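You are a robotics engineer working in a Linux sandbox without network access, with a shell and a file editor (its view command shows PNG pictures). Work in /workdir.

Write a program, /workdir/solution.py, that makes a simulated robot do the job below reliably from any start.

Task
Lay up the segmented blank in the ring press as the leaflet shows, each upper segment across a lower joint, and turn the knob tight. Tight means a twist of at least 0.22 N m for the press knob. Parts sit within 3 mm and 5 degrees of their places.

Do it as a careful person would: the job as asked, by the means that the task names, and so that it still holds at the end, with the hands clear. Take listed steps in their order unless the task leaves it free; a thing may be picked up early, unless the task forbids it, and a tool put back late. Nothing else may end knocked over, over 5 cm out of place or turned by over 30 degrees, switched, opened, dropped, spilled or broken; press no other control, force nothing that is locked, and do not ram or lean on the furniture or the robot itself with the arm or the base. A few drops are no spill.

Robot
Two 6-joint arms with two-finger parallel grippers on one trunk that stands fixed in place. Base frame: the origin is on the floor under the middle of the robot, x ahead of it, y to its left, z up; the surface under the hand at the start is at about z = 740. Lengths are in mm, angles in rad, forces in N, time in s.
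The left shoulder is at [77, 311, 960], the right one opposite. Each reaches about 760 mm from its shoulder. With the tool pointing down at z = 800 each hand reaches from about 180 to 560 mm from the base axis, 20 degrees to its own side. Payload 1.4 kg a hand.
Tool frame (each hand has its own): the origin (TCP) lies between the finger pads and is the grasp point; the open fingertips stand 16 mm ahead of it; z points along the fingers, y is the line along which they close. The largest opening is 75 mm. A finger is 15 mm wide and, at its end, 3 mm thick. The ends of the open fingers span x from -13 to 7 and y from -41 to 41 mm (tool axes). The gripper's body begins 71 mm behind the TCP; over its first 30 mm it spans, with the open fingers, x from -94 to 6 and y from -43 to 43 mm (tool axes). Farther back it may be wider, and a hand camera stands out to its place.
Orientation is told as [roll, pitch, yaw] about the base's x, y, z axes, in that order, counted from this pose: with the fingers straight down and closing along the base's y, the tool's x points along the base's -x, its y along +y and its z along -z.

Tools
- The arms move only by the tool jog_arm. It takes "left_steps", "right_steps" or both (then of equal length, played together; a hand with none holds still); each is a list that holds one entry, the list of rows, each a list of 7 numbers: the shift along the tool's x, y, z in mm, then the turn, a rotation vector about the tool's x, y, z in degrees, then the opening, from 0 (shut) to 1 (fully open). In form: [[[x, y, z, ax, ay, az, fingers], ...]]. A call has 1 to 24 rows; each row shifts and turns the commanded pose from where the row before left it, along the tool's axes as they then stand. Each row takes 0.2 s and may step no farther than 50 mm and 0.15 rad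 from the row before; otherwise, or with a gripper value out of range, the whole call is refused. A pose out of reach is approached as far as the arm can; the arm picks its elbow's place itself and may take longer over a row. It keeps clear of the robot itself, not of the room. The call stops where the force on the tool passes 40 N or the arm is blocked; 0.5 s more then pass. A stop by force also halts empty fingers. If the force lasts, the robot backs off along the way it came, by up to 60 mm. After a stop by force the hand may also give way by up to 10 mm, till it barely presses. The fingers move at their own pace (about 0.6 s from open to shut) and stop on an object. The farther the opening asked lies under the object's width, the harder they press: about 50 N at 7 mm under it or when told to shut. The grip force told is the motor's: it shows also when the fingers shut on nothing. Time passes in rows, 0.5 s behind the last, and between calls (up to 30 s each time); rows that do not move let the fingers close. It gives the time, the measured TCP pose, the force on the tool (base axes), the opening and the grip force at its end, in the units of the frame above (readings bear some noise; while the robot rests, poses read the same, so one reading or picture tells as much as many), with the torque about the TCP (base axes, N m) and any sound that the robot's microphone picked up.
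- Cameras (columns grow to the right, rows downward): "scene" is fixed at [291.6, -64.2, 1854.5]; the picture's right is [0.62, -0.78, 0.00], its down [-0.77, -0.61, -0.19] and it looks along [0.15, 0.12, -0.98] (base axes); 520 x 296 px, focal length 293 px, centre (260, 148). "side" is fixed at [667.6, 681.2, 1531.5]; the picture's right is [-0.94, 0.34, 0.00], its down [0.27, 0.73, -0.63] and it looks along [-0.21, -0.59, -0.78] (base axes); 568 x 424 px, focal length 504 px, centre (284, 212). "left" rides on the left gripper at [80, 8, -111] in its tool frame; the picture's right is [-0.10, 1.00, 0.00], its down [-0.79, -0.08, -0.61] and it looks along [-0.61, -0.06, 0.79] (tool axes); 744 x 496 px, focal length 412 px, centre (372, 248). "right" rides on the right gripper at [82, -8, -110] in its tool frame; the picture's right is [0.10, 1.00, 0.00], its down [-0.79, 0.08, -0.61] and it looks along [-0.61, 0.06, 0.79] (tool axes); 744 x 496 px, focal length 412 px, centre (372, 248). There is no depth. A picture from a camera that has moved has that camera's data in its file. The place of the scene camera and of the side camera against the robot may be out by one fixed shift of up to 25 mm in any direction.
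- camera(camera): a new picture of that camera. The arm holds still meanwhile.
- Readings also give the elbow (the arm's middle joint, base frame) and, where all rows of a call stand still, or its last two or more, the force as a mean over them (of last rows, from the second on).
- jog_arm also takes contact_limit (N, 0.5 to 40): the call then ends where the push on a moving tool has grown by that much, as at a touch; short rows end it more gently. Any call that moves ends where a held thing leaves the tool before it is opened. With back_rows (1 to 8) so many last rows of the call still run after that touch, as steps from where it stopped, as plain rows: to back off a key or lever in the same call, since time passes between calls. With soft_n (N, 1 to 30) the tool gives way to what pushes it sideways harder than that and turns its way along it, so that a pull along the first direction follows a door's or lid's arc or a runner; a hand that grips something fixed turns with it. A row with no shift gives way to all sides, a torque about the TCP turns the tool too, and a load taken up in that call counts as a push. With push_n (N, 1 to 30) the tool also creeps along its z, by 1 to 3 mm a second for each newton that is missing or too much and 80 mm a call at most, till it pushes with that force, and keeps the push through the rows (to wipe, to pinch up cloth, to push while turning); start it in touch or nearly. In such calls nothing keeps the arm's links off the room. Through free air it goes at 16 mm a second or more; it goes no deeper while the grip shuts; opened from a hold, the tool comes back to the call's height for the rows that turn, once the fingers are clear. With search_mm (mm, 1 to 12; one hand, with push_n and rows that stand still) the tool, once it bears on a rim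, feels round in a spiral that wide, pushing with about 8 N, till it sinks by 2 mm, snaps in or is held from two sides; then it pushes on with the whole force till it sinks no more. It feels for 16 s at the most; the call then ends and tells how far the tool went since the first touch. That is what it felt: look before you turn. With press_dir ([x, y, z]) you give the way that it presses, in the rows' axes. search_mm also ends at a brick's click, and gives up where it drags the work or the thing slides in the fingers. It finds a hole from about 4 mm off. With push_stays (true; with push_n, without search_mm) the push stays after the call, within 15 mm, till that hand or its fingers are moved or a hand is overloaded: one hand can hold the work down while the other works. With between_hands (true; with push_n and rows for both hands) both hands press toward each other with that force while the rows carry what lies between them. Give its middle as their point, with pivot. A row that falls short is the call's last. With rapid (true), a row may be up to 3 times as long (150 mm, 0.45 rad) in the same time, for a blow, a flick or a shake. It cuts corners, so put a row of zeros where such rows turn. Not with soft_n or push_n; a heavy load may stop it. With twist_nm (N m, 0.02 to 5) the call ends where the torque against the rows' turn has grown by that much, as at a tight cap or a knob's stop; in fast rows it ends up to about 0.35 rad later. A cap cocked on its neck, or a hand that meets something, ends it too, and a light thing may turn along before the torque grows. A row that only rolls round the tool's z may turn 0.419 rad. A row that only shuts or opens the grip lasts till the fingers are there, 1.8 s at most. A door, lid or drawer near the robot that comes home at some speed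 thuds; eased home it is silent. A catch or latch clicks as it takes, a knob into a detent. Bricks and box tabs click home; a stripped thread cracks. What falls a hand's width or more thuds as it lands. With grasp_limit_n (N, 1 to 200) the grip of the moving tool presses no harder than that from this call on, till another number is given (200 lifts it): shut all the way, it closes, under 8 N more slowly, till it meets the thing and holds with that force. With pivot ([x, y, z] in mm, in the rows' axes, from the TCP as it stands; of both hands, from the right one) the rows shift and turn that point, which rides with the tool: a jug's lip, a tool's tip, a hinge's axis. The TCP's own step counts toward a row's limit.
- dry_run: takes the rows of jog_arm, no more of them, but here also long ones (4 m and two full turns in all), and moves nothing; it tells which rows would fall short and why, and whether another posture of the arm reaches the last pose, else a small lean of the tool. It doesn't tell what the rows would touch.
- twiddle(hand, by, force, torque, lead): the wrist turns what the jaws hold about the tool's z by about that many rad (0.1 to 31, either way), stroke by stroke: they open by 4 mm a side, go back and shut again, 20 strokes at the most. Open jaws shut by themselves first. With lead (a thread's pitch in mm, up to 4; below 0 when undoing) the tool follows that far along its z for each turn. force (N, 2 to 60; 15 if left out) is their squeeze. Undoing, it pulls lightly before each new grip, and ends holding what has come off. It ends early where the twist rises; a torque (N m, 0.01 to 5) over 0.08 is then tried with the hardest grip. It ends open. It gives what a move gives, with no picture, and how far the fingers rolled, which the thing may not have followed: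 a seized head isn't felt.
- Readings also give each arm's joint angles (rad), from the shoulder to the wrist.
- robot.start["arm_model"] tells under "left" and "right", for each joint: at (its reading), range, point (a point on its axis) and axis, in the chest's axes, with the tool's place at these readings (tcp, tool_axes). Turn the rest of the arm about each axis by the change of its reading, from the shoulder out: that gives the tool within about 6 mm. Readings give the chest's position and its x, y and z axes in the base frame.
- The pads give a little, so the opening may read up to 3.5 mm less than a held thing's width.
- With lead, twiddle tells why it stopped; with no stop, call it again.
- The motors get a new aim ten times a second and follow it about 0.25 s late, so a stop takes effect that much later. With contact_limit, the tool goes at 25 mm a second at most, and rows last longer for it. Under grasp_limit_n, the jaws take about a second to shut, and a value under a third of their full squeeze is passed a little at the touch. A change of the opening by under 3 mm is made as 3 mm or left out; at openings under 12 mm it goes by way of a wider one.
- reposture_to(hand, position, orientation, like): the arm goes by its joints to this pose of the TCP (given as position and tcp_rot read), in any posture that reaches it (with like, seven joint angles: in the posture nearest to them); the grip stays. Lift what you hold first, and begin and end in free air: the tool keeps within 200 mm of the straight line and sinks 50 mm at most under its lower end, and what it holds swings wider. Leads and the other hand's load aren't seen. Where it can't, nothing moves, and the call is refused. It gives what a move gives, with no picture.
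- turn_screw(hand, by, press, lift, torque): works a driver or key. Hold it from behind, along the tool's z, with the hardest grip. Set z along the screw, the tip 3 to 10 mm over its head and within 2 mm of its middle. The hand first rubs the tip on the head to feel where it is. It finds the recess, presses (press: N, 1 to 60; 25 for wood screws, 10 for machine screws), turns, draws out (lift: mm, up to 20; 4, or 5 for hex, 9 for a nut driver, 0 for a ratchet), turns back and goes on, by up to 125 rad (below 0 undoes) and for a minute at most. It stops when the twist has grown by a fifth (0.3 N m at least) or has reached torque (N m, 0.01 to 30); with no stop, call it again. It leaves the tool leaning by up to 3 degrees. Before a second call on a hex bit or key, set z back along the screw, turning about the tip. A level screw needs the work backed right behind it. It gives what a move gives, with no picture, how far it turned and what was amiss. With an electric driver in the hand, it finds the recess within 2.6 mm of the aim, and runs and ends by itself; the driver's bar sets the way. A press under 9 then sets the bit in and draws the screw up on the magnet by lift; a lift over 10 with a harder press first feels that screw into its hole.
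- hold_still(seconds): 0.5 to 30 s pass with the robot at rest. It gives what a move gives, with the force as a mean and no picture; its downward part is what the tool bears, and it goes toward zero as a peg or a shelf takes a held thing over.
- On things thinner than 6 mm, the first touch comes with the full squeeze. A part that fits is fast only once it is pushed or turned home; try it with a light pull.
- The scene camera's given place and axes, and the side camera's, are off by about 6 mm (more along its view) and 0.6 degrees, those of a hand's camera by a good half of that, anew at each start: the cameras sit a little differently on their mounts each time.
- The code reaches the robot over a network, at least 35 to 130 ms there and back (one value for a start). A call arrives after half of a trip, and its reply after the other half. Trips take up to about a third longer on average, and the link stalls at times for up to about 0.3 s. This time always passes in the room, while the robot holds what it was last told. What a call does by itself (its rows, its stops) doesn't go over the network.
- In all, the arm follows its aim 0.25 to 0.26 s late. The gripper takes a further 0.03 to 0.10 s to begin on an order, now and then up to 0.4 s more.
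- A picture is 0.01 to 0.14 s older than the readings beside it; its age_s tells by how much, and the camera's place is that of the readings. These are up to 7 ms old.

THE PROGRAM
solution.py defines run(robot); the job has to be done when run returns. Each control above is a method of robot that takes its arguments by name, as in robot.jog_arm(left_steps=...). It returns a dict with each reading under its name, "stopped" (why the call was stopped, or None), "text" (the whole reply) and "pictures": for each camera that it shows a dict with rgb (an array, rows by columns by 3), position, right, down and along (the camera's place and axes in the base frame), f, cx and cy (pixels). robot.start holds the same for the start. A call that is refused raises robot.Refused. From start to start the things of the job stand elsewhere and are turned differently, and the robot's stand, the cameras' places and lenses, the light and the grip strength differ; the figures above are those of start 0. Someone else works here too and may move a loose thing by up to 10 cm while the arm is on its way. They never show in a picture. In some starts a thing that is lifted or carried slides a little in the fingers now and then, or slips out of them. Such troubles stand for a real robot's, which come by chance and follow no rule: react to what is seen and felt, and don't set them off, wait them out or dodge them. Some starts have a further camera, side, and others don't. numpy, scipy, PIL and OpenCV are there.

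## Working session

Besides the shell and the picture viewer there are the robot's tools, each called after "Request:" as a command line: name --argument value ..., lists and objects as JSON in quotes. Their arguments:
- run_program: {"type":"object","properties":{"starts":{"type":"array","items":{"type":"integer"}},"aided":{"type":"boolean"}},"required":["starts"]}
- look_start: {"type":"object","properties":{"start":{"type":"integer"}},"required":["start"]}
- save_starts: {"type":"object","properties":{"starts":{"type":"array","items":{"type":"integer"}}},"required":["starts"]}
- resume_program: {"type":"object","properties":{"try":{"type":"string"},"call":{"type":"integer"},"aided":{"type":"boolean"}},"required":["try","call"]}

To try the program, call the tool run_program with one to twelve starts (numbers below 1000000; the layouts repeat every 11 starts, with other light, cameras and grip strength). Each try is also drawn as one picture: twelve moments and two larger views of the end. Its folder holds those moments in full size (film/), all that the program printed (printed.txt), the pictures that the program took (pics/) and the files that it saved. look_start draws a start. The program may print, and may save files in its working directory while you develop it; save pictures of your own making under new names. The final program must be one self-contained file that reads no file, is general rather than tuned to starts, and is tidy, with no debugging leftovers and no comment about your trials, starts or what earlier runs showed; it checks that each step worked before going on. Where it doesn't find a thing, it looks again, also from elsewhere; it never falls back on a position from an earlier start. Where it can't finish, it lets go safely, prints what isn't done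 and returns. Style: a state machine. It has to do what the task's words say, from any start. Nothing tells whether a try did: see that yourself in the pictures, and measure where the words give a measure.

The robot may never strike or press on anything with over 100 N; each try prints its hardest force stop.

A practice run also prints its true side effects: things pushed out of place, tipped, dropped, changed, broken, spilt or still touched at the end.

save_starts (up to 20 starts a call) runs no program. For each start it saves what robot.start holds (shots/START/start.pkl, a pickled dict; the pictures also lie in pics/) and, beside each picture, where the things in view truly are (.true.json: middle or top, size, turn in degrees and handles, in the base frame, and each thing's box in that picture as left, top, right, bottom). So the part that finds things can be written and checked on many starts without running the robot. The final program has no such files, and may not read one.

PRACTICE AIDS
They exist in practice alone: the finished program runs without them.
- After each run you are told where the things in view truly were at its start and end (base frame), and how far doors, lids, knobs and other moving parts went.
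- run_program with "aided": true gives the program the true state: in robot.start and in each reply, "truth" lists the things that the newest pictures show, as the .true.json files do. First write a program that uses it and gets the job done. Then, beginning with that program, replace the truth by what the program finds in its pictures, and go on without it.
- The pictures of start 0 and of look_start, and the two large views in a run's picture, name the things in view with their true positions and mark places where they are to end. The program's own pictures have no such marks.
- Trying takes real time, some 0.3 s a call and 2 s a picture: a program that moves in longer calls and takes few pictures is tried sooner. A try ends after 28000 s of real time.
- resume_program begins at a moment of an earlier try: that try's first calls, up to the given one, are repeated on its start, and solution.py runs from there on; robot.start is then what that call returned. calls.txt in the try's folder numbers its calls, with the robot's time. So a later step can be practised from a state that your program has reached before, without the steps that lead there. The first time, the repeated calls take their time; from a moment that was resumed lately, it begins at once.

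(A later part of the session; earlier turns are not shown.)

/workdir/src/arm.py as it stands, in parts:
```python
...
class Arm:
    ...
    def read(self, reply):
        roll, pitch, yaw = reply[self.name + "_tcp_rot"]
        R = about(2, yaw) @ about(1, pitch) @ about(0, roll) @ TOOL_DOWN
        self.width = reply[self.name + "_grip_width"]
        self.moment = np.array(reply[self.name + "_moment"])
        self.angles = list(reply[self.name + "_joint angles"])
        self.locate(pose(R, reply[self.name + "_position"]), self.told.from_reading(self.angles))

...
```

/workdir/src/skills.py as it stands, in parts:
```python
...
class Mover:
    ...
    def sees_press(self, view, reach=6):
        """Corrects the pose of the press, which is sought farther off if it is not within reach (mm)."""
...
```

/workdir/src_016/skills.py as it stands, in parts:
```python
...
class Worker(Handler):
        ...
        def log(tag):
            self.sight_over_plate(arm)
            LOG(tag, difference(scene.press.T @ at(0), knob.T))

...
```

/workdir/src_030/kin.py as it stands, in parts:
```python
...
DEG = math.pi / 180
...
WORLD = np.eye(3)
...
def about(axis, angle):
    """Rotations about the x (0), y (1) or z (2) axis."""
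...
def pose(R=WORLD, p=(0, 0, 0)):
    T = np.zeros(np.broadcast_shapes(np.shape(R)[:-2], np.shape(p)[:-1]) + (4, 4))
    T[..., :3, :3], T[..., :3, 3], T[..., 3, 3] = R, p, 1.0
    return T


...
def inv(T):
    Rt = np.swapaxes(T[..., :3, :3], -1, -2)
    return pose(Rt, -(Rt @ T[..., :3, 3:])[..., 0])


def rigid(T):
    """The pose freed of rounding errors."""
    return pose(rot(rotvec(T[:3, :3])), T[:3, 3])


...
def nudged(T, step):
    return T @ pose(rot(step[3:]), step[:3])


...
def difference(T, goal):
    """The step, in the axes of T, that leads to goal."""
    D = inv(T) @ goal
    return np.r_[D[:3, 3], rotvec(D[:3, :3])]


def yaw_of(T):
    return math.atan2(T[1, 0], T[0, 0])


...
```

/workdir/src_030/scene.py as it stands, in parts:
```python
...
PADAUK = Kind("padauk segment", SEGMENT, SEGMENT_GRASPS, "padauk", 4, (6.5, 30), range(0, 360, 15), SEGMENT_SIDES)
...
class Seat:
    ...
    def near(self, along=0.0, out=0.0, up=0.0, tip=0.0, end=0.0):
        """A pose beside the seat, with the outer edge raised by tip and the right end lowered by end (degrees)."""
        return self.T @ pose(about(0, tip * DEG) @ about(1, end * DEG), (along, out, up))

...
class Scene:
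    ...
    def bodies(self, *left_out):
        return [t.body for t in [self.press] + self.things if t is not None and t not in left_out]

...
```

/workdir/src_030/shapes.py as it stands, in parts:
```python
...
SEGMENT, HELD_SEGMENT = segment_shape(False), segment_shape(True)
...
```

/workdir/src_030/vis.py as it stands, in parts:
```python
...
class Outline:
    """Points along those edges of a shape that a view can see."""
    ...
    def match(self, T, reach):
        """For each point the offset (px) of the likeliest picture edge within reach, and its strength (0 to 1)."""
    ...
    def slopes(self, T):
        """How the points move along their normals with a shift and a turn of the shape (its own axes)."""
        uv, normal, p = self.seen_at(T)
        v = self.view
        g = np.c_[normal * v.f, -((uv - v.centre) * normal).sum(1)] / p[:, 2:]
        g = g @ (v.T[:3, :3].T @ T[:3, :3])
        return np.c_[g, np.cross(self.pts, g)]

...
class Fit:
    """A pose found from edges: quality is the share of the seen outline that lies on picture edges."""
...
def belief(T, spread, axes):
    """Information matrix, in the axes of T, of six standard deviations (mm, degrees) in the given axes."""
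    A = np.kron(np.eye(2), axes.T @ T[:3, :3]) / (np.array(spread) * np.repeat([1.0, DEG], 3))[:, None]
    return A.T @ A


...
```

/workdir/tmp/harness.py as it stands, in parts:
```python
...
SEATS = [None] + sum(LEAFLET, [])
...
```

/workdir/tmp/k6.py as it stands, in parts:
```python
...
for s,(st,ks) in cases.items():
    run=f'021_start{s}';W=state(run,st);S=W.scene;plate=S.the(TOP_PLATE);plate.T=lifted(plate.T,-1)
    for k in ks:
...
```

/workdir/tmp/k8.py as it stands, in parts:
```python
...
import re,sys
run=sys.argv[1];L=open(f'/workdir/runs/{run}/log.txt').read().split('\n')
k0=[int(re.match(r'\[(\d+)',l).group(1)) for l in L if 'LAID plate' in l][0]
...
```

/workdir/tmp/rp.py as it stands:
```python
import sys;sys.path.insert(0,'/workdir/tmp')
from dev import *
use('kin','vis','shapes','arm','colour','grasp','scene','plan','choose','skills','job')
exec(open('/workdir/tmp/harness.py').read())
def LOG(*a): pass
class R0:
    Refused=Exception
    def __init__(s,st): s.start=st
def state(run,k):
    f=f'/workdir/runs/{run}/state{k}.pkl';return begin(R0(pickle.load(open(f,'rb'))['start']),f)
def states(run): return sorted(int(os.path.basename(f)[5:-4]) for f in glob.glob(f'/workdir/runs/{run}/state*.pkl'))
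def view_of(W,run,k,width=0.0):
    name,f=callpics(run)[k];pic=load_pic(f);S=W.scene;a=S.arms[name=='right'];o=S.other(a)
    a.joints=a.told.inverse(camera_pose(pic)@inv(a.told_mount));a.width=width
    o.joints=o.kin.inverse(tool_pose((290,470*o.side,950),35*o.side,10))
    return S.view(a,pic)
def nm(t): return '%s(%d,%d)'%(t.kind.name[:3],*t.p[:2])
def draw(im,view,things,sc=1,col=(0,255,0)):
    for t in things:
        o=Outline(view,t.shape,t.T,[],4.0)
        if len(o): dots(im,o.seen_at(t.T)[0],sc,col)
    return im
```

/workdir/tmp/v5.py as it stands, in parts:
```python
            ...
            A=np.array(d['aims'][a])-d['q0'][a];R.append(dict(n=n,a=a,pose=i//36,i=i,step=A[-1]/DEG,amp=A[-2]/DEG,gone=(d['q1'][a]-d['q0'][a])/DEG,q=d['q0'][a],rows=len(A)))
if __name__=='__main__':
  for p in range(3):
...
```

```bash
cd /workdir && cat src/vis.py | sed -n 95,291p
```

```text
    def __init__(self, picture, T, blockers=()):
        self.T, self.blockers = T, list(blockers)
        self.f = picture["f"]
        self.centre = np.array([picture["cx"], picture["cy"]]) - 0.5
        self.smooth = cv2.GaussianBlur(np.asarray(picture["rgb"], np.float32), (0, 0), 0.7)
        self.size = np.array(self.smooth.shape[1::-1])
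        self.maps = None

    @property
    def eye(self):
        return self.T[:3, 3]

    def pixels(self, cam_pts):
        return cam_pts[..., :2] / np.maximum(cam_pts[..., 2:], 1e-3) * self.f + self.centre

    def project(self, pts):
        return self.pixels(apply(inv(self.T), pts))

    def rays(self, uv):
        d = (np.asarray(uv, float) - self.centre) / self.f
        return np.concatenate([d, np.ones(d.shape[:-1] + (1,))], -1) @ self.T[:3, :3].T

    def on_plane(self, uv, z):
        d = self.rays(uv)
        return self.eye + d * ((z - self.eye[2]) / np.minimum(d[..., 2:], -1e-3))

    def sees(self, pts, others=()):
        uv = self.project(pts)
        seen = ((uv > 3) & (uv < self.size - 4)).all(-1)
        seen[seen] = ~hidden(self.eye, pts[seen], list(others) + self.blockers)
        return seen

    def silhouette(self, solids, T, size, origin=0.0, scale=1.0):
        """The pixels that the solids cover, in a window of the picture."""
        out = np.zeros(size[::-1], np.uint8)
        for s in solids:
            p = apply(inv(self.T) @ T, s.corners)
            if p[:, 2].min() > 10:
                uv = (self.pixels(p) - origin) * scale
                cv2.fillConvexPoly(out, cv2.convexHull(np.round(uv).astype(np.int32)), 1)
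        return out

    def mask(self, bodies, grow=0):
        """The pixels that the bodies cover, and those within grow of them."""
        out = np.zeros(self.size[::-1], np.uint8)
        for solids, T, _ in bodies:
            out |= self.silhouette(solids, T, self.size)
        return cv2.dilate(out, np.ones((2 * grow + 1,) * 2, np.uint8)) > 0

    def slid(self, shape, T, offset):
        """The pose moved across the picture by an offset in pixels."""
        middle = apply(T, shape.middle)
        ray = unit(self.rays(self.project(middle) + offset))
        return shift(self.eye + ray * norm(middle - self.eye) - middle) @ T

    def scale_at(self, spot):
        """Pixels to the millimetre."""
        return self.f / max((spot - self.eye) @ self.T[:3, 2], 20.0)

    @staticmethod
    def sample(image, uv):
        flat = np.asarray(uv, np.float32).reshape(len(uv), -1, 2)
        got = cv2.remap(image, flat[..., 0], flat[..., 1], cv2.INTER_LINEAR, borderMode=cv2.BORDER_REPLICATE)
        return got.reshape(np.shape(uv)[:-1] + image.shape[2:])

    def edge_maps(self):
        """For each direction, how much of an edge there is across it near each pixel (0 to 1)."""
        if self.maps is None:
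            shades = np.sqrt(self.smooth + 8.0) * 22.0
            gx = cv2.Sobel(shades, cv2.CV_32F, 1, 0, scale=0.125)
            gy = cv2.Sobel(shades, cv2.CV_32F, 0, 1, scale=0.125)
            mean = np.full((1, 3), 1 / 3, np.float32)
            xx, xy, yy = (cv2.transform(m, mean) for m in (gx * gx, gx * gy, gy * gy))
            self.maps = []
            for k in range(self.BINS):
                c, s = math.cos(k * math.pi / self.BINS), math.sin(k * math.pi / self.BINS)
                across = c * c * xx + 2 * c * s * xy + s * s * yy
                g = np.sqrt(np.maximum(across - 3.0 * (xx + yy - across), 0))
                self.maps.append(cv2.dilate(g / (g + 4.0), np.ones((3, 3), np.uint8)))
        return self.maps


class Outline:
    """Points along those edges of a shape that a view can see."""

    def __init__(self, view, shape, T, others=(), step=4.0):
        C = inv(view.T) @ T
        eye = inv(C)[:3, 3]
        edges = shape.outline(eye)
        ends = apply(C, edges)
        uv = view.pixels(ends)
        length = np.where(ends[:, :, 2].min(1) > 15, np.minimum(norm(uv[:, 1] - uv[:, 0]) / step, 150), 0)
        marks = np.r_[0, np.cumsum(length)]
        at = np.arange(0.5, marks[-1])
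        line = np.searchsorted(marks, at) - 1
        along = edges[line, 1] - edges[line, 0]
        pts = edges[line, 0] + along * ((at - marks[line]) / length[line])[:, None]
        keep = ~hidden(eye, pts, [(shape.solids, np.eye(4), -0.12)])
        self.possible = max(int(keep.sum()), 1)
        keep[keep] = view.sees(apply(T, pts[keep]), others)
        self.view, self.pts, self.line, self.along = view, pts[keep], line[keep], unit(along[keep])

    def __len__(self):
        return len(self.pts)

    def seen_at(self, T):
        """Pixels, edge normals in the picture, and camera-frame points."""
        C = inv(self.view.T) @ T
        p = apply(C, self.pts)
        uv = self.view.pixels(p)
        d = unit(self.view.pixels(p + 0.1 * self.along @ C[:3, :3].T) - uv)
        return uv, np.c_[-d[:, 1], d[:, 0]], p

    def match(self, T, reach):
        """For each point the offset (px) of the likeliest picture edge within reach, and its strength (0 to 1)."""
        uv, normal, _ = self.seen_at(T)
        steps = np.arange(-math.ceil(reach) - 1.0, math.ceil(reach) + 1.25, 0.5)
        side = np.c_[normal[:, 1], -normal[:, 0]]
        spots = uv[:, None, None] + normal[:, None, None] * steps[None, :, None, None]
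        spots = spots + side[:, None, None] * np.array([-1.5, 0.0, 1.5])[None, None, :, None]
        profile = self.view.sample(self.view.smooth, spots).mean(2) + 8.0
        level = profile.mean(1, keepdims=True)
        profile = 5.2 * np.sqrt(level) * (profile / level) ** 2.1  # The lens blurs light, not its code values.
        g = np.sqrt(((profile[:, 2:] - profile[:, :-2]) ** 2).mean(2))
        a, b, c = g[:, :-2], g[:, 1:-1], g[:, 2:]
        offset = steps[2:-2] + 0.25 * np.clip((a - c) / np.minimum(a - 2 * b + c, -1e-6), -1, 1)
        strength = np.where((b >= a) & (b > c), b * b / (b * b + 10.0), 0.0)
        best = (strength * np.sqrt(b) * np.exp(-1.5 * (offset / reach) ** 2)).argmax(1)
        rows = np.arange(len(uv))
        return offset[rows, best], strength[rows, best]

    def slopes(self, T):
        """How the points move along their normals with a shift and a turn of the shape (its own axes)."""
        uv, normal, p = self.seen_at(T)
        v = self.view
        g = np.c_[normal * v.f, -((uv - v.centre) * normal).sum(1)] / p[:, 2:]
        g = g @ (v.T[:3, :3].T @ T[:3, :3])
        return np.c_[g, np.cross(self.pts, g)]

    def best_shift(self, T, reach):
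        """The shift of the outline by up to reach pixels that meets the most edges, and their mean strength."""
        uv, normal, _ = self.seen_at(T)
        maps, (w, h) = self.view.edge_maps(), self.view.size
        bins = np.round(np.arctan2(normal[:, 1], normal[:, 0]) / math.pi * View.BINS).astype(int) % View.BINS
        total = np.zeros((2 * reach + 1, 2 * reach + 1), np.float32)
        for (u, v), k in zip(np.round(uv).astype(int).tolist(), bins.tolist()):
            u0, u1, v0, v1 = max(u - reach, 0), min(u + reach + 1, w), max(v - reach, 0), min(v + reach + 1, h)
            total[v0 - v + reach:v1 - v + reach, u0 - u + reach:u1 - u + reach] += maps[k][v0:v1, u0:u1]
        v, u = np.unravel_index(total.argmax(), total.shape)
        return np.array([u - reach, v - reach]), total[v, u] / (len(uv) + 4)


class Fit:
    """A pose found from edges: quality is the share of the seen outline that lies on picture edges."""

    def __init__(self, T, quality=0.0, seen=0.0):
        self.T, self.quality, self.seen = T, quality, seen


def belief(T, spread, axes):
    """Information matrix, in the axes of T, of six standard deviations (mm, degrees) in the given axes."""
    A = np.kron(np.eye(2), axes.T @ T[:3, :3]) / (np.array(spread) * np.repeat([1.0, DEG], 3))[:, None]
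    return A.T @ A


def refine(view, shape, T, spread, others=(), axes=WORLD, expected=None, reaches=(6, 4.5, 3, 2.2, 1.6, 1.6)):
    """Fits the pose T of a shape to the picture; spread tells how far from the expected pose it may lie."""
    expected = T if expected is None else expected
    prior = belief(expected, spread, axes)
    for i, reach in enumerate(reaches):
        if i % 2 == 0:
            outline = Outline(view, shape, T, others)
        if len(outline) < 10:
            return Fit(expected)
        offset, strength = outline.match(T, reach)
        J = outline.slopes(T)
        pull, move = difference(T, expected), np.zeros(6)
        for scale in (0.8 * reach, 0.5 * reach, 0.35 * reach):
            w = strength / (1 + ((offset - J @ move) / scale) ** 2) ** 2
            move = np.linalg.solve(J.T @ (J * w[:, None]) + prior, J.T @ (w * offset) + prior @ pull)
        T = nudged(T, move)
    quality = (strength * np.exp(-0.5 * ((offset - J @ move) / 0.7) ** 2)).sum() / (len(outline) + 3)
    return Fit(rigid(T), float(quality), len(outline) / outline.possible)


def search(view, shape, guesses, reach, spread, others=(), axes=WORLD, keep=3):
    """The best fit, starting from each guess shifted across the picture by up to reach pixels."""
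    ranked = []
    for guess in guesses:
        outline = Outline(view, shape, guess, others, 7.0)
        if len(outline) >= 6:
            offset, score = outline.best_shift(guess, reach)
            ranked.append((score, view.slid(shape, guess, offset), guess))
    ranked.sort(key=lambda entry: -entry[0])
    fits = [refine(view, shape, T, spread, others, axes, guess) for _, T, guess in ranked[:keep]]
    return max(fits, key=lambda fit: fit.quality, default=Fit(guesses[0]))
```

```bash
cd /workdir && show(){ awk -v a=$2 -v b=$3 '{n=substr($1,2)+0; if(n>=a&&n<=b) print}' runs/021_start$1/log.txt | grep -vE "saved|state " | cut -c1-130; }; echo 27; show 27 172 215; echo 28; show 28 66 92; echo 29; show 29 203 228; echo 32; show 32 186 210
```

```text
27
[172 296s] held q0.69 s0.79 d[ 0.1 -0.  -0.   0.   0.1 -0.1]
[172 296s] press q0.82 s0.58 d[ 0.2  0.4  0.   0.   0.  -0. ]
[172 296s] hold [-0.7 -0.8 -1.6 -2.   2.7 -0.5] [0.2, 0.4, 0.6, 0.8, -1.8, 0.4]
[172 296s] rel [-0.7 -0.8  7.4 -2.   2.7 -0.5]
[174 297s] press q0.83 s0.54 d[ 0.1  0.1  0.   0.  -0.   0. ]
[174 297s] fits 0.73 [-2.   0.4  0.2  0.  -0.2 -0.1] 0.72 [-4.6  0.3  2.1  0.5 -1.6 -0. ]
[174 297s] laid q0.73 s0.92 d[-2.   0.4  0.2  0.  -0.2 -0.1]
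[174 297s] LAID wal 2 [-2.   0.4  0.2  0.  -0.2 -0.1] True
[175 299s] pick wal [356. -97. 751.] left 6 3
[178 305s] refit q0.07 s1.00 d[17.9  4.   6.5 -0.1 -1.8  1.7]
[178 305s] TROUBLE the walnut segment is not where it was
[186 324s] press q0.88 s0.84 d[ 0.6  1.8 -0.   0.  -0.2  0.1]
[186 324s] pick wal [263. -78. 760.] left 26 None
[191 339s] refit q0.32 s0.92 d[-7.6 -6.1 12.7  4.1  0.1  0.1]
[191 339s] TROUBLE the walnut segment is not where it was
[201 363s] press q0.88 s0.85 d[ 0.2 -0.2  0.1  0.  -0.1 -0.1]
[201 363s] pick wal [ 443. -432.  760.] right 6 3
[204 369s] refit q0.72 s1.00 d[-2.2 -2.9 -1.  -1.5  0.9 -1.2]
[205 371s] at grasp [ 1.6 -0.2 -1.4 -0.1  0.4  0.2]
[206 373s] width 27.00
[208 375s] held q0.83 s0.79 d[ 0.3  0.  -0.4  0.   0.1  0.5]
[212 382s] held q0.86 s0.79 d[ 0.1  0.  -0.1 -0.  -0.  -0.1]
[212 382s] press q0.79 s0.45 d[-0.1 -1.   1.1 -0.   0.1 -0.2]
[215 386s] held q0.86 s0.79 d[-0.1 -0.   0.1 -0.  -0.  -0.1]
[215 386s] press q0.83 s0.44 d[-0.1 -0.1 -0.  -0.   0.  -0. ]
[215 386s] hold [-0.5  9.1  4.1  0.3 -0.1  0.1] [0.6, -13.9, -2.0, -0.1, 0.1, -0.1]
28
[67 136s] refit q0.90 s1.00 d[-1.2 -0.3 -0.2 -0.3 -0.1  0.3]
[67 136s] STAGED wal [362. 150. 751.]
[67 136s] pick wal [430. -39. 780.] right 5 None
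[73 150s] refit q0.39 s0.67 d[ -5.   -1.9 -16.8  -7.5   4.3   0.7]
[73 150s] TROUBLE the walnut segment is not where it was
[80 167s] press q0.89 s0.96 d[-0.4  0.7 -0.2  0.1 -0.   0.1]
[80 167s] pick wal [435. -52. 760.] right 3 None
[83 174s] refit q0.87 s1.00 d[ 1.3 -2.1 -0.  -0.9  0.2  0.3]
[84 176s] at grasp [ 1.   0.1 -1.2 -0.1 -0.   0.1]
[85 177s] width 27.00
[87 179s] held q0.81 s0.68 d[-1.1  0.   0.1  0.  -0.1 -0.1]
[91 187s] held q0.88 s0.68 d[ 0.  0.  0. -0. -0.  0.]
29
[204 389s] press q0.88 s0.37 d[ 0.  -0.1  0.  -0.   0.  -0. ]
[204 389s] fits 0.80 [-0.5 -0.   0.3 -0.1 -0.   0.5] 0.80 [-0.5 -0.   0.3 -0.3 -0.1  0.4]
[204 389s] laid q0.80 s0.95 d[-0.5 -0.   0.3 -0.1 -0.   0.5]
[204 389s] LAID wal 4 [-0.5 -0.   0.3 -0.1 -0.   0.5] True
[205 391s] pick wal [ 408. -444.  757.] right 16 8
[209 399s] refit q0.20 s1.00 d[  2.7 -16.2  -2.3  -0.4  -0.6  10.1]
[209 399s] TROUBLE the walnut segment is not where it was
[216 412s] press q0.89 s0.76 d[ 1.4 -2.5 -0.7 -0.1 -0.1  0. ]
[216 412s] pick wal [ 350. -404.  752.] right 16 8
[219 419s] refit q0.91 s1.00 d[-0.8 -1.6 -1.9  4.8  1.   0. ]
[223 425s] at grasp [ 2.9 -0.8  2.2 -0.3  0.9  0.1]
[224 426s] width 27.00
[226 428s] held q0.83 s0.75 d[-0.8  0.1 -1.6  0.9 -0.2  0.1]
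32
[187 364s] press q0.78 s0.50 d[-0.1  0.  -0.   0.   0.  -0. ]
[187 364s] fits 0.63 [ 0.6  0.4  0.3  0.   0.2 -0.4] 0.49 [-1.9  1.   0.4  4.5 -0.1 -0.3]
[187 364s] laid q0.63 s0.89 d[ 0.6  0.4  0.3  0.   0.2 -0.4]
[187 364s] LAID wal 1 [ 0.6  0.4  0.3  0.   0.2 -0.4] True
[188 367s] pick wal [347.  -2. 751.] left 6 2
[192 374s] refit q0.12 s0.99 d[25.5  4.3  2.7 -5.9 -2.2  5.9]
[192 374s] TROUBLE the walnut segment is not where it was
[202 401s] press q0.88 s0.88 d[ 1.7  1.7 -0.9  0.  -0.2  0. ]
[202 401s] pick wal [374. 338. 751.] left 6 2
[205 410s] refit q0.78 s1.00 d[-2.  -2.9 -0.3 -0.4  2.1  0.1]
[209 416s] at grasp [ 0.4  0.6  0.6 -0.4 -0.6  0.5]
[210 417s] width 26.90
```

```bash
cd /workdir && ls runs/021_start24 | grep -vE "^v[0-9]|^state" ; ls runs | tail -32 | tr '\n' ' '; show(){ awk -v a=$2 -v b=$3 '{n=substr($1,2)+0; if(n>=a&&n<=b) print}' runs/021_start$1/log.txt | grep -E "$4" | cut -c1-150; }; show 24 380 730 "LAID|landed|insp|draw in|pick|UNSE"
```

```text
calls.txt
film
film.png
log.txt
pics
printed.txt
solution.py
taps.txt
017_start21 018_start21 019_start1 019_start2 019_start3 019_start4 020_start1 021_start22 021_start23 021_start24 021_start25 021_start26 021_start27 021_start28 021_start29 021_start30 021_start31 021_start32 022_start26 022_start27 022_start30 022_start31 022_start33 022_start34 023_start28 024_start28 025_start28 026_start28 027_start28 028_start28 029_start28 030_start28 [392 645s] landed [ 0.3 -1.7  0.6 -0.6 -0.5 -0.9]
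[393 647s] draw in [-0.4, 2.2, 0.3, 0.2, 0.1, 0.7]
[395 648s] draw in [0.6, 1.3, 0.5, 0.1, 0.0, 0.4]
[397 649s] draw in [0.1, 0.0, 0.4, 0.1, 0.1, 0.1]
[400 652s] LAID map 9 [ 1.8  0.6 -0.2  0.   0.6 -0.6] True
[401 654s] state pick
[401 654s] pick map [615. 292. 759.] left 18 11
[424 690s] landed [ 0.2  0.3 -0.3  0.4 -0.5 -0.3]
[426 692s] LAID map 11 [ 0.4  0.8 -0.2 -0.   0.4 -0.4] True
[427 694s] state pick
[427 694s] pick map [702. 243. 760.] left 19 12
[445 721s] landed [-0.1  0.   0.2 -0.4  0.1  0.6]
[447 722s] LAID map 12 [ 0.9  0.7 -0.1  0.1  0.1 -1.1] True
[448 724s] state pick
[448 724s] pick map [587. 556. 760.] left 48 None
[464 750s] state pick
[464 750s] pick map [542. 416. 759.] left 5 10
[484 775s] landed [-0.1  0.2 -0.1  0.6 -0.1  0.3]
[486 776s] LAID map 10 [-0.9  1.3 -0.  -1.  -1.6  0.2] True
[487 779s] state inspect
[493 793s] insp 11 0.89 0.95 [ 0.3  1.  -0.1 -0.   0.  -0.8] 0.87 0.91 [ 0.1  1.4 -0.1 -0.  -0.1 -0.7]
[493 793s] insp 10 0.80 0.85 [ 0.2  0.7 -0.1 -0.  -0.   0.2] 0.86 0.66 [-0.5  0.2  0.  -0.  -0.   0.3]
[493 793s] insp 9 0.91 0.66 [ 0.5  0.5 -0.  -0.1  0.  -0.5] 0.80 0.73 [ 0.8  0.1  0.1  0.1 -0.  -0.7]
[493 793s] insp 12 0.90 0.81 [-0.1  0.3 -0.1  0.   0.   0.2] 0.86 0.87 [ 0.5  0.5  0.  -0.2  0.1  0.5]
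[493 793s] state pick
[493 793s] pick pad [530. -96. 760.] right 18 15
[517 825s] landed [-0.3  0.3  0.8 -0.4  0.8  0.5]
[518 826s] draw in [0.3, -9.1, 0.3, 0.1, -0.2, -0.4]
[521 829s] draw in [0.1, 0.6, 0.3, 0.6, -0.2, -0.3]
[524 832s] LAID pad 15 [-2.8  0.3  0.2 -0.1 -0.  -0.1] True
[525 834s] state pick
[525 834s] pick pad [ 531. -182.  760.] right 19 16
[557 875s] landed [-0.4 -0.4 -0.4 -0.1 -0.4  0.1]
[558 876s] draw in [0.2, -6.6, 0.8, 0.0, 0.1, -0.1]
[560 878s] draw in [0.9, 0.1, 0.4, 0.6, -0.0, -0.0]
[563 880s] LAID pad 16 [-2.7  1.1  0.2 -0.1  0.  -0.3] True
[564 883s] state pick
[564 883s] pick pad [475. 269. 758.] left 5 13
[586 915s] landed [-1.   1.  -0.1  0.4 -0.4 -0.1]
[587 916s] draw in [0.4, -10.6, 0.7, -0.2, 0.1, 0.0]
[589 918s] draw in [0.1, -0.4, -0.0, 0.5, 0.2, -0.2]
[592 920s] LAID pad 13 [ 0.4  0.5 -0.1 -0.2  0.1  0.2] True
[593 923s] state pick
[593 923s] pick pad [594. -24. 760.] right 37 None
[611 952s] state pick
[611 952s] pick pad [498. -64. 758.] left 17 14
[632 985s] landed [ 1.   0.4  0.7 -0.4  0.1  0.6]
[633 986s] draw in [-0.3, -6.9, 0.3, 0.2, -0.0, -0.6]
[636 989s] draw in [-0.3, -1.0, 0.9, 0.3, 0.2, 0.5]
[639 992s] LAID pad 14 [-1.1  2.2 -1.8 -0.6 -1.2 -0.4] True
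[640 994s] state inspect
[647 1010s] insp 15 0.74 0.32 [-0.2 -0.   0.   0.  -0.  -0.4] 0.89 0.79 [-1.   0.5 -0.   0.  -0.  -0. ]
[647 1010s] insp 16 0.79 0.46 [ 0.1  1.3  0.1  0.1  0.  -0.3] 0.78 0.25 [-0.2  0.5 -0.1  0.   0.  -0.5]
[647 1010s] insp 11 0.87 0.71 [ 1.5  1.4 -0.  -0.2  0.  -0.7] 0.76 0.86 [ 0.1  1.4 -0.1 -0.  -0.  -0.7]
[647 1010s] insp 10 0.85 0.65 [ 1.7  0.1 -4.3  2.3 -1.3  0.4] 0.79 0.56 [-0.4  0.4  0.  -0.1  0.  -0.1]
[647 1010s] insp 9 0.90 0.46 [-0.8  1.8  0.   0.1 -0.   0.7] 0.86 0.34 [ 2.   1.5  0.1  0.1 -0.   0. ]
[647 1010s] insp 14 0.74 1.00 [ 1.   4.8  6.1 -2.   4.6 -1.1] 0.64 0.36 [ 1.4  0.3  0.1 -0.1  0.  -0.8]
[647 1010s] UNSEATED 14 [ 1.   4.4  5.5 -1.8  4.2 -1.1]
[647 1010s] insp 13 0.80 0.28 [ 1.   0.5 -1.1 -2.4 -3.6  1. ] 0.82 0.55 [-1.5 -3.5  2.1 -1.4 -0.8 -0.8]
[647 1010s] UNSEATED 13 [-1.2 -3.   1.7 -1.5 -1.2 -0.6]
[647 1010s] insp 12 0.86 0.64 [-0.9  0.2  0.1  0.1  0.  -0.5] 0.89 0.57 [ 2.1  0.8  2.  -1.4 -0.4  0.5]
[647 1010s] state pick
[647 1010s] pick pad [438. 123. 799.] left 14 14
[671 1045s] landed [-0.   1.   0.4  0.2 -0.2 -0.1]
[672 1047s] draw in [0.2, -7.7, 0.3, 0.0, 0.1, 0.1]
[674 1048s] draw in [-0.4, -1.8, 0.4, 0.3, 0.2, 0.0]
[677 1052s] draw in [0.1, -2.2, 0.4, 0.3, 0.1, -0.0]
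[680 1055s] draw in [0.5, -2.2, 0.6, 0.3, -0.2, -0.2]
[683 1058s] draw in [0.0, -1.9, 0.5, 0.3, -0.1, -0.1]
[686 1061s] LAID pad 14 [-1.2  2.5 -2.8  0.3  1.9  0.2] True
[687 1063s] state pick
[687 1063s] pick pad [508. 147. 795.] left 4 13
[707 1088s] landed [ 0.3  1.2 -0.  -0.5 -0.8 -0.2]
[708 1090s] draw in [-0.0, -10.0, 0.7, 0.2, 0.2, 0.1]
[711 1092s] draw in [-0.5, 2.6, 0.4, 0.2, 0.0, -0.3]
[714 1094s] draw in [-0.3, 0.2, 0.4, -0.0, -0.1, 0.1]
[717 1096s] LAID pad 13 [ 1.5  1.5  0.1  0.   0.  -0.3] True
[718 1098s] state inspect
[724 1113s] insp 15 0.78 0.36 [-0.5 -0.1  0.   0.1 -0.  -0.4] 0.89 0.80 [-1.   0.5 -0.   0.   0.1 -0.1]
[724 1113s] insp 16 0.80 0.69 [-1.2 -3.4  4.5  0.1  0.2 -0.1] 0.79 0.28 [-1.2  0.9  0.   0.   0.  -0.3]
[724 1113s] UNSEATED 16 [-1.2 -2.6  3.6  0.1  0.2 -0.2]
[724 1113s] insp 11 0.86 0.78 [ 0.8  2.7 -0.1 -0.2  0.1  0.7] 0.83 0.91 [-0.3  2.8 -0.1 -0.   0.   0.8]
[724 1113s] UNSEATED 11 [ 0.2  2.8 -0.1 -0.1  0.   0.7]
[724 1113s] insp 10 0.81 0.80 [ 1.   0.7 -5.1  2.3  0.4  0.3] 0.83 0.55 [-1.5  1.2 -0.1 -0.   0.   0.4]
[724 1113s] insp 9 0.90 0.56 [ 0.8  2.2  0.1  0.  -0.   0.5] 0.88 0.44 [ 0.5  1.9  0.1  0.1 -0.  -0.3]
[724 1113s] insp 14 0.80 0.94 [ 0.7  1.7 -2.1 -0.6  1.6 -0.6] 0.72 0.48 [ 1.2  1.9 -0.  -0.  -0.  -0.3]
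[724 1113s] insp 13 0.86 0.43 [ 1.8  2.7 -3.5 -0.6  1.6  0.6] 0.75 0.44 [-3.3  1.5  0.  -0.1  0.   0.1]
[724 1113s] insp 12 0.87 0.51 [-0.9  0.2  0.   0.1  0.  -0.4] 0.90 0.55 [ 0.6  0.4  0.8 -1.  -0.4  0.3]
[724 1113s] state pick
[724 1113s] pick pad [538.  83. 797.] right 19 None
```

```bash
cd /workdir && cat tmp/sv.py && cat tmp/k7.py && ls runs/021_start24/v064*.jpg && python3 - <<'E'
import cv2,numpy as np,glob
fs=sorted(glob.glob('/workdir/runs/021_start24/v064*.jpg'))
ims=[cv2.imread(f) for f in fs][-2:]
print([i.shape for i in ims])
ims=[cv2.resize(i[150:600,280:840],None,fx=1.4,fy=1.4) for i in ims]
cv2.imwrite('/workdir/tmp/m.png',np.hstack(ims))
E
```

```text
import sys,cv2;sys.path.insert(0,'/workdir/tmp')
from plot import grid
# sv.py run:call ... [crop=x0,y0,x1,y1] [sc=..]
crop=(258,150,858,600);sc=1;cols=2;ims=[]
for a in sys.argv[1:]:
    if a.startswith('crop='): crop=tuple(map(int,a[5:].split(',')))
    elif a.startswith('sc='): sc=float(a[3:])
    elif a.startswith('cols='): cols=int(a[5:])
    else:
        r,ks=a.split(':')
        for k in ks.split(','):
            im=cv2.imread(f'/workdir/runs/{r}/v{int(k):04d}.jpg')[crop[1]:crop[3],crop[0]:crop[2]]
            im=(255*(im/255.)**.75).astype('uint8');im=cv2.resize(im,None,fx=sc,fy=sc,interpolation=cv2.INTER_AREA);cv2.putText(im,f'{r[-6:]}:{k}',(4,16),0,.5,(0,255,255));ims.append(im)
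grid(ims,cols)
from rp import *
import sys
run=sys.argv[1];ims=[];cp=callpics(run)
for k in map(int,sys.argv[2].split(',')):
    k=min(cp,key=lambda c:abs(c-k));im=flip(canvas(load_pic(cp[k][1]),1,.8))[170:496,90:654];cv2.putText(im,str(k),(4,16),0,.6,(0,255,255),2);ims.append(im)
grid(ims,3)
runs/021_start24/v0643.jpg
runs/021_start24/v0647.jpg
[(744, 1116, 3), (744, 1116, 3)]
```

View /workdir/tmp/m.png

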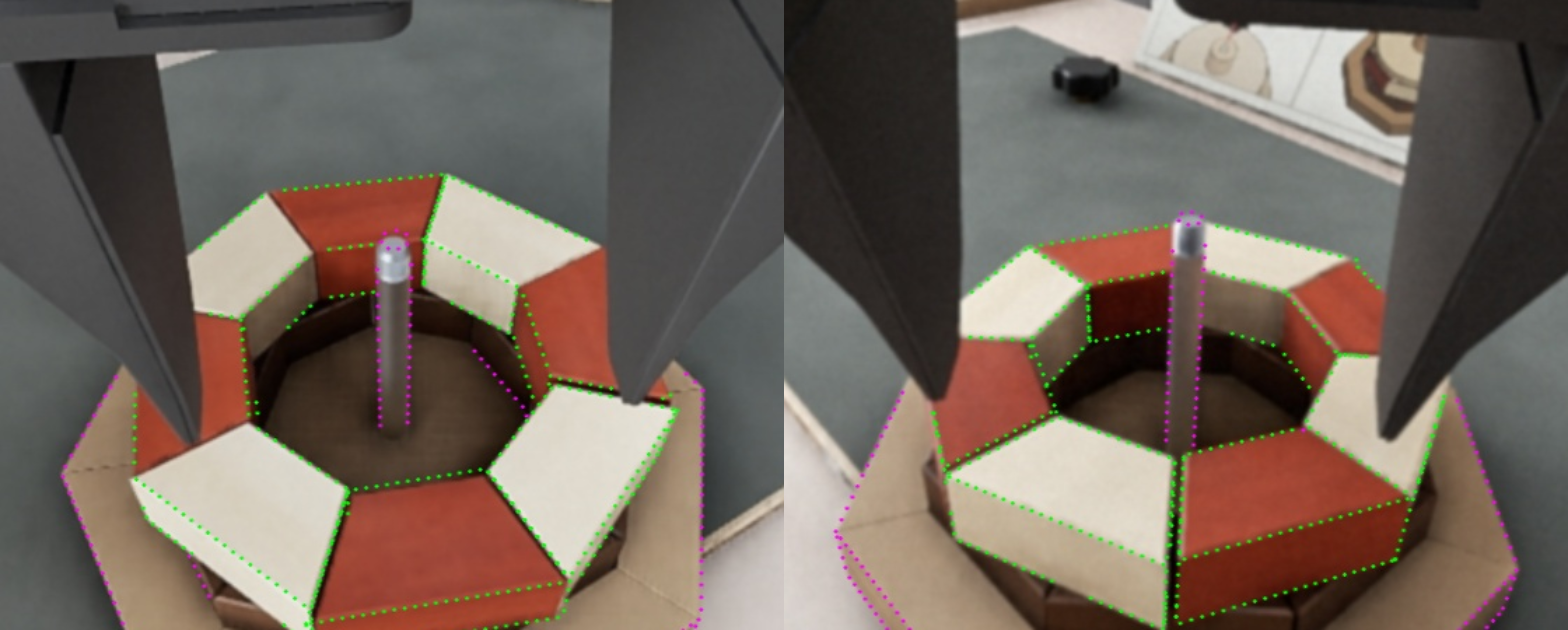

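```bash
cd /workdir && sed -n 1,94p src/vis.py | grep -nE "^(def|class|    def|    [A-Z]+ =)" ; sed -n 88,100p src/vis.py; grep -n "def callpics" -A8 tmp/dev.py tmp/rp.py; cat tmp/ed.py
cat > tmp/x1.py <<'E'
from rp import *
import re,copy
def inspections(run):
    L=open(f'/workdir/runs/{run}/log.txt').read().split('\n');out=[]
    for i,l in enumerate(L):
        if l.endswith('state inspect'):
            k0=int(l[1:].split()[0]);ks=[]
            for m in L[i+1:]:
                if ' press q' in m: ks.append(int(m[1:].split()[0]))
                if ' insp ' in m or ' state ' in m: break
            out.append((k0,ks))
    return out
def redview(v):
    w=copy.copy(v);lin=v.smooth**2.1;w.smooth=np.repeat((np.maximum(lin[...,0]-1.03*lin[...,1],0)+300)[...,None]**(1/2.1),3,2).astype(np.float32);w.maps=None;return w
def refine2(views,shape,T,spread,others=(),axes=WORLD,expected=None,reaches=(6,4.5,3,2.2,1.6,1.6)):
    expected=T if expected is None else expected
    prior=belief(expected,spread,axes)
    for i,reach in enumerate(reaches):
        if i%2==0: outs=[o for o in (Outline(v,shape,T,others) for v in views) if len(o)>4]
        if sum(map(len,outs))<10: return Fit(expected)
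        offset,strength=np.concatenate([o.match(T,reach) for o in outs],1);J=np.concatenate([o.slopes(T) for o in outs])
        pull,move=difference(T,expected),np.zeros(6)
        for scale in (.8*reach,.5*reach,.35*reach):
            w=strength/(1+((offset-J@move)/scale)**2)**2
            move=np.linalg.solve(J.T@(J*w[:,None])+prior,J.T@(w*offset)+prior@pull)
        T=nudged(T,move)
    q=(strength*np.exp(-.5*((offset-J@move)/.7)**2)).sum()/(len(offset)+3)
    return Fit(rigid(T),float(q),len(offset)/sum(o.possible for o in outs))
def load(run,k0,ks):
    W=state(run,max(s for s in states(run) if s<=k0));S=W.scene;vs=[]
    for k in ks:
        v=view_of(W,run,k,75.);W.sees_press(v,12);vs.append((v,S.press.T))
    P=S.press.T;views=[]
    for v,Pv in vs:
        M=P@inv(Pv);v.T=M@v.T;v.blockers=[(s,M@T,m) for s,T,m in v.blockers];views.append(v)
    return W,views
def f(d): return '[%s]'%' '.join('%4.1f'%x for x in np.r_[d[:3],d[3:]/DEG])
if __name__=='__main__':
  for run in sys.argv[1:]:
    for k0,ks in inspections(run):
        W,views=load(run,k0,ks);S=W.scene;up=[t for t in S.laid if t.seat.layer==1]
        if len(up)<8 or len(ks)<2: continue
        print(run,k0,ks);reds=[redview(v) for v in views]
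        for t in up: t.T=S.press.T@t.seat.near(out=.6)
        for t in sorted(up,key=lambda t:SEATS.index(t.seat)):
            place=S.press.T@t.seat.T;o=[(s,T,-1.) if any(T is u.T for u in up) else (s,T,m) for s,T,m in S.bodies(t)];row=[]
            for vv in ([views,reds] if t.kind is PADAUK else [views]):
                fits=[refine2(vv,SEGMENT,S.press.T@t.seat.near(a,b),(3,3,2,3,3,4),o,place[:3,:3],reaches=(4,3,2.2,1.6,1.6,1.6)) for a,b in ((0,.6),(-1.5,.6),(1.5,.6),(0,3))]
                b=max(fits,key=lambda x:x.quality);row.append('q%.2f s%.2f %s sp%.1f'%(b.quality,b.seen,f(difference(place,b.T)),np.ptp([difference(place,x.T)[0] for x in fits])))
            print(' ',SEATS.index(t.seat),' | '.join(row))
E
cd tmp && time python3 x1.py 021_start24 | head -40
```

```text
5:class Solid:
8:    def __init__(self, corners):
13:    def hides(self, eye, pts, grow):
21:    def distance(self, pts):
25:    def surface(self, spacing):
36:def circle(radius, n, z, turn=0.0):
41:def at_height(pts, z):
45:def loop(pts):
49:def prism(outline, z0, z1):
53:def box(x, y, z):
57:class Shape:
60:    def __init__(self, solids, edges, cylinders=()):
70:    def outline(self, eye):
79:def hidden(eye, pts, bodies):
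92:class View:
94:    BINS = 8


# --------------------------------------------------------------------------- poses from picture edges

class View:
    """A picture with its camera's pose T (x right, y down, z along)."""
    BINS = 8

    def __init__(self, picture, T, blockers=()):
        self.T, self.blockers = T, list(blockers)
        self.f = picture["f"]
        self.centre = np.array([picture["cx"], picture["cy"]]) - 0.5
        self.smooth = cv2.GaussianBlur(np.asarray(picture["rgb"], np.float32), (0, 0), 0.7)
tmp/dev.py:33:def callpics(run):
tmp/dev.py-34-    c=[int(l.split()[0]) for l in open(f'/workdir/runs/{run}/calls.txt') if 'camera' in l];return dict(zip(c,pics(run)))
def sub(f, a, b, n=1):
    f = '/workdir/src/' + f + '.py'
    s = open(f).read(); assert s.count(a) >= 1, (f, a[:80]); open(f, 'w').write(s.replace(a, b) if n == 0 else s.replace(a, b, n))
def between(f, a, b, new):
    """replace from the start of a up to (not including) b; b None = end of file"""
    f = '/workdir/src/' + f + '.py'
    s = open(f).read(); i = s.index(a); j = len(s) if b is None else s.index(b, i + 1); open(f, 'w').write(s[:i] + new + s[j:])
021_start24 640 [643, 647]
  9 q0.85 s0.53 [-0.6  2.0 -0.1  0.6 -0.2  0.4] sp0.0
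  10 q0.71 s0.65 [-0.1  1.3 -1.1 -1.1 -0.2  0.1] sp0.3
  11 q0.75 s0.82 [ 0.8  1.2 -0.5 -0.3  1.0 -0.9] sp3.0
  12 q0.82 s0.68 [-1.2  0.5 -0.2  0.7  0.9  0.4] sp0.7
  13 q0.68 s0.48 [-0.5  1.0 -0.6 -0.5 -0.4 -0.1] sp0.8 | q0.73 s0.50 [-0.5  1.0 -0.6  0.1 -0.2  0.5] sp0.1
  14 q0.74 s0.73 [ 0.1  1.6 -2.8 -0.7  2.1 -0.4] sp1.3 | q0.66 s0.80 [ 1.4  2.2 -0.2  1.2 -0.5  0.6] sp1.5
  15 q0.80 s0.74 [-1.5  0.1 -0.5  0.1  1.1 -0.7] sp3.4 | q0.75 s0.76 [-1.6  0.2 -0.4  0.4  1.5 -0.9] sp2.6
  16 q0.76 s0.57 [-2.0  0.7  0.5  1.5 -0.7 -0.4] sp1.5 | q0.74 s0.55 [-0.5  0.9  0.2  1.3 -1.9 -1.7] sp1.3
021_start24 718 [721, 724]
  9 q0.87 s0.55 [ 0.7  2.2  0.0  0.4 -0.0  0.1] sp0.0
  10 q0.68 s0.67 [-0.9  2.0 -1.1 -0.9  1.5  0.2] sp3.7
  11 q0.80 s0.85 [ 0.3  2.6 -0.6 -0.2  0.6  0.6] sp2.8
  12 q0.84 s0.71 [-1.3  0.5 -0.3  0.3  1.0  0.6] sp1.2
  13 q0.78 s0.51 [ 0.3  1.7 -0.1 -0.7  0.2 -0.1] sp4.7 | q0.78 s0.50 [ 0.6  2.1 -0.3 -0.9  0.1  0.7] sp0.1
  14 q0.68 s0.79 [ 0.9  2.1 -1.1 -0.9  2.3 -0.6] sp2.8 | q0.71 s0.78 [ 1.3  2.2 -0.5 -1.3  0.2  0.1] sp1.3
  15 q0.83 s0.77 [-1.4  0.1 -0.5  0.1  1.0 -0.5] sp3.4 | q0.78 s0.78 [-1.5  0.1 -0.5  0.3  1.3 -0.7] sp2.5
  16 q0.74 s0.59 [-1.1  1.2  0.3  1.3 -0.6 -0.7] sp1.1 | q0.77 s0.58 [ 0.4  0.9  0.5  1.2 -0.2 -0.4] sp1.8
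021_start24 832 [835, 839]
  9 q0.87 s0.51 [-1.5  2.6  0.1  0.7  0.1  0.7] sp0.0
  10 q0.66 s0.68 [-0.9  1.9 -0.5  1.2  0.3  0.4] sp3.1
  11 q0.74 s0.89 [-0.2  1.2  0.2 -0.8  1.0 -0.5] sp0.6
  12 q0.84 s0.72 [ 0.3  1.3 -0.1  1.0  0.6 -0.8] sp0.3
  13 q0.64 s0.55 [-0.4  1.5  0.3 -1.1  0.3 -0.0] sp0.3 | q0.71 s0.55 [-0.4  2.1 -0.0 -1.0  0.8  0.9] sp1.5
  14 q0.66 s0.78 [ 1.3  2.5 -1.3 -1.3 -3.2  0.9] sp1.3 | q0.61 s0.79 [-0.2  2.3 -0.1  0.5 -3.1  1.0] sp1.5
  15 q0.81 s0.77 [-0.9  0.4 -0.6  0.1  0.5 -1.0] sp0.0 | q0.76 s0.77 [-1.2  0.4 -0.6  0.1  1.1 -1.5] sp1.8
  16 q0.74 s0.61 [-2.0 -0.5  0.5  1.1 -0.6  0.2] sp3.7 | q0.79 s0.55 [-1.6  0.3 -0.2  1.4 -1.1 -0.4] sp2.7
021_start24 969 [972, 975]
  9 q0.85 s0.54 [-0.5  2.3  0.1  0.3 -0.1 -0.5] sp0.0
  10 q0.73 s0.70 [ 1.2  1.2 -0.7 -0.8  0.3  0.1] sp0.2
  11 q0.84 s0.84 [ 0.2  0.7 -0.5 -0.2  0.5 -0.4] sp0.0
  12 q0.84 s0.70 [ 0.2  1.4 -0.2  0.6  0.3 -0.9] sp0.1
  13 q0.68 s0.55 [-0.5  0.9 -0.1 -1.1 -0.6 -0.2] sp0.2 | q0.72 s0.55 [ 0.0  1.2 -0.3 -0.9  1.1  0.6] sp1.5
  14 q0.80 s0.63 [ 2.2 -0.0 -0.9 -0.8  2.0 -0.4] sp3.1 | q0.78 s0.74 [ 2.5  0.1 -0.3 -1.0  0.2  0.0] sp4.3
  15 q0.85 s0.77 [-1.0  0.4 -0.6  0.0  0.4 -1.0] sp2.2 | q0.82 s0.76 [-1.3  0.4 -0.6  0.2  0.9 -1.4] sp1.2
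  16 q0.77 s0.58 [-1.6  0.0  0.3  1.1 -0.3 -0.2] sp2.6 | q0.80 s0.55 [-1.3  0.3 -0.0  1.2 -0.8 -0.4] sp1.7
021_start24 1001 [1004, 1007]
  9 q0.85 s0.54 [ 0.2  3.1 -0.0  0.7 -0.5 -1.2] sp0.1
  10 q0.73 s0.69 [-0.1  2.2 -0.6 -0.8  0.4 -0.3] sp1.0
  11 q0.85 s0.83 [ 0.2  0.7 -0.5 -0.2  0.5 -0.4] sp0.0Exception ignored on flushing sys.stdout:
BrokenPipeError: [Errno 32] Broken pipe

real	0m14.352s
user	0m14.303s
sys	0m0.152s
```

```bash
cd /workdir/tmp && cat > x2.py <<'E'
from x1 import *
for s in (23,24,25,26,28,29,30,31,32):
    run=f'021_start{s}';done=set()
    for k0,ks in inspections(run):
        W,views=load(run,k0,ks);S=W.scene;up=[t for t in S.laid if t.seat.layer==1]
        if len(up) not in (4,8) or len(ks)<2 or len(up) in done: continue
        done.add(len(up))
        for t in up: t.T=S.press.T@t.seat.near(out=.6)
        row=[]
        for t in sorted(up,key=lambda t:yaw_of(t.seat.T@pose(about(2,np.pi/2)))%(2*np.pi)):
            place=S.press.T@t.seat.T;o=[(s_,T,-1.) if any(T is u.T for u in up) else (s_,T,m) for s_,T,m in S.bodies(t)]
            fits=[refine2(views,SEGMENT,S.press.T@t.seat.near(a,b),(3,3,.3,.5,.5,4),o,place[:3,:3],reaches=(4,3,2.2,1.6,1.6,1.6)) for a,b in ((0,.6),(0,2))]
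            b=max(fits,key=lambda x:x.quality);d=difference(place,b.T);row.append('%2d(%4.1f,%4.1f)q%d'%(SEATS.index(t.seat),d[0],d[1],b.quality*100))
        print(s,k0,(' '*18 if len(up)==4 else ' ').join(row))
E
python3 x2.py
```

```text
23 518  9(-0.1, 0.3)q89                  10(-0.4, 1.0)q85                  11(-0.2, 1.8)q86                  12( 0.3,-0.2)q87
23 668  9( 0.1, 1.4)q67 13(-1.4, 1.2)q75 10( 0.1, 1.4)q78 14( 1.3, 1.0)q75 11(-0.3, 1.7)q85 15( 0.1, 1.5)q66 12( 0.2,-0.3)q81 16(-0.9, 0.3)q85
24 487  9( 0.7, 0.6)q84                  10( 0.3, 0.6)q82                  11( 0.2, 1.0)q86                  12( 0.0, 0.4)q85
24 640  9(-0.7, 1.9)q83 13(-1.4, 0.6)q62 10(-0.4, 1.4)q65 14(-0.4, 1.8)q54 11( 1.0, 1.2)q73 15(-1.2, 0.3)q78 12(-1.0, 0.4)q79 16(-0.5, 0.7)q65
25 452  9( 0.4, 1.2)q82                  10( 0.6,-0.6)q83                  11(-0.5, 0.6)q87                  12(-1.0, 0.7)q87
25 701  9( 0.7, 1.4)q82 13( 0.2, 1.0)q61 10( 0.7,-0.5)q75 14( 0.5, 0.2)q64 11(-0.4, 0.8)q83 15(-1.2,-0.3)q66 12(-1.0, 0.6)q78 16( 0.2, 1.5)q73
26 500  9(-0.5, 0.4)q89                  10( 0.4, 0.5)q84                  11(-0.2,-0.3)q85                  12( 0.0, 0.4)q91
28 482  9(-0.1, 0.1)q82                  10( 0.3, 0.7)q91                  11( 0.1, 1.2)q83                  12(-0.9, 0.1)q91
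28 626  9(-0.3, 0.4)q82 13(-1.3, 1.7)q67 10( 0.4, 0.7)q89 14(-0.8, 0.5)q70 11( 0.1, 1.3)q78 15( 0.8, 0.7)q76 12(-0.9, 0.1)q90 16(-1.1, 0.8)q66
29 444  9( 0.3, 0.3)q89                  10( 0.4, 0.3)q92                  11( 0.1, 0.2)q93                  12( 0.6, 1.0)q86
29 582  9( 0.2, 0.3)q86 13(-0.2, 1.4)q80 10( 1.1,-0.0)q86 14(-0.1, 0.7)q71 11( 0.2, 0.2)q86 15(-0.6, 1.3)q65 12(-0.3, 1.2)q88 16(-0.5, 0.0)q76
30 539  9( 0.5, 0.1)q87                  10( 0.4, 0.6)q81                  11(-0.0, 0.7)q91                  12( 0.1, 0.5)q88
31 504  9( 1.2,-0.5)q86                  10(-0.1, 0.2)q75                  11(-0.2, 1.3)q91                  12( 0.4, 0.3)q91
32 569  9(-0.5, 0.5)q87                  10(-0.1, 1.2)q77                  11( 0.1, 1.5)q85                  12( 0.2,-0.3)q91
32 772  9( 0.5, 3.7)q82 13(-1.4, 1.6)q61 10( 0.3, 1.2)q70 14(-0.1, 0.7)q66 11(-1.3, 2.7)q85 15(-0.1, 1.4)q71 12( 0.2,-0.3)q85 16(-0.0,-0.2)q68
```

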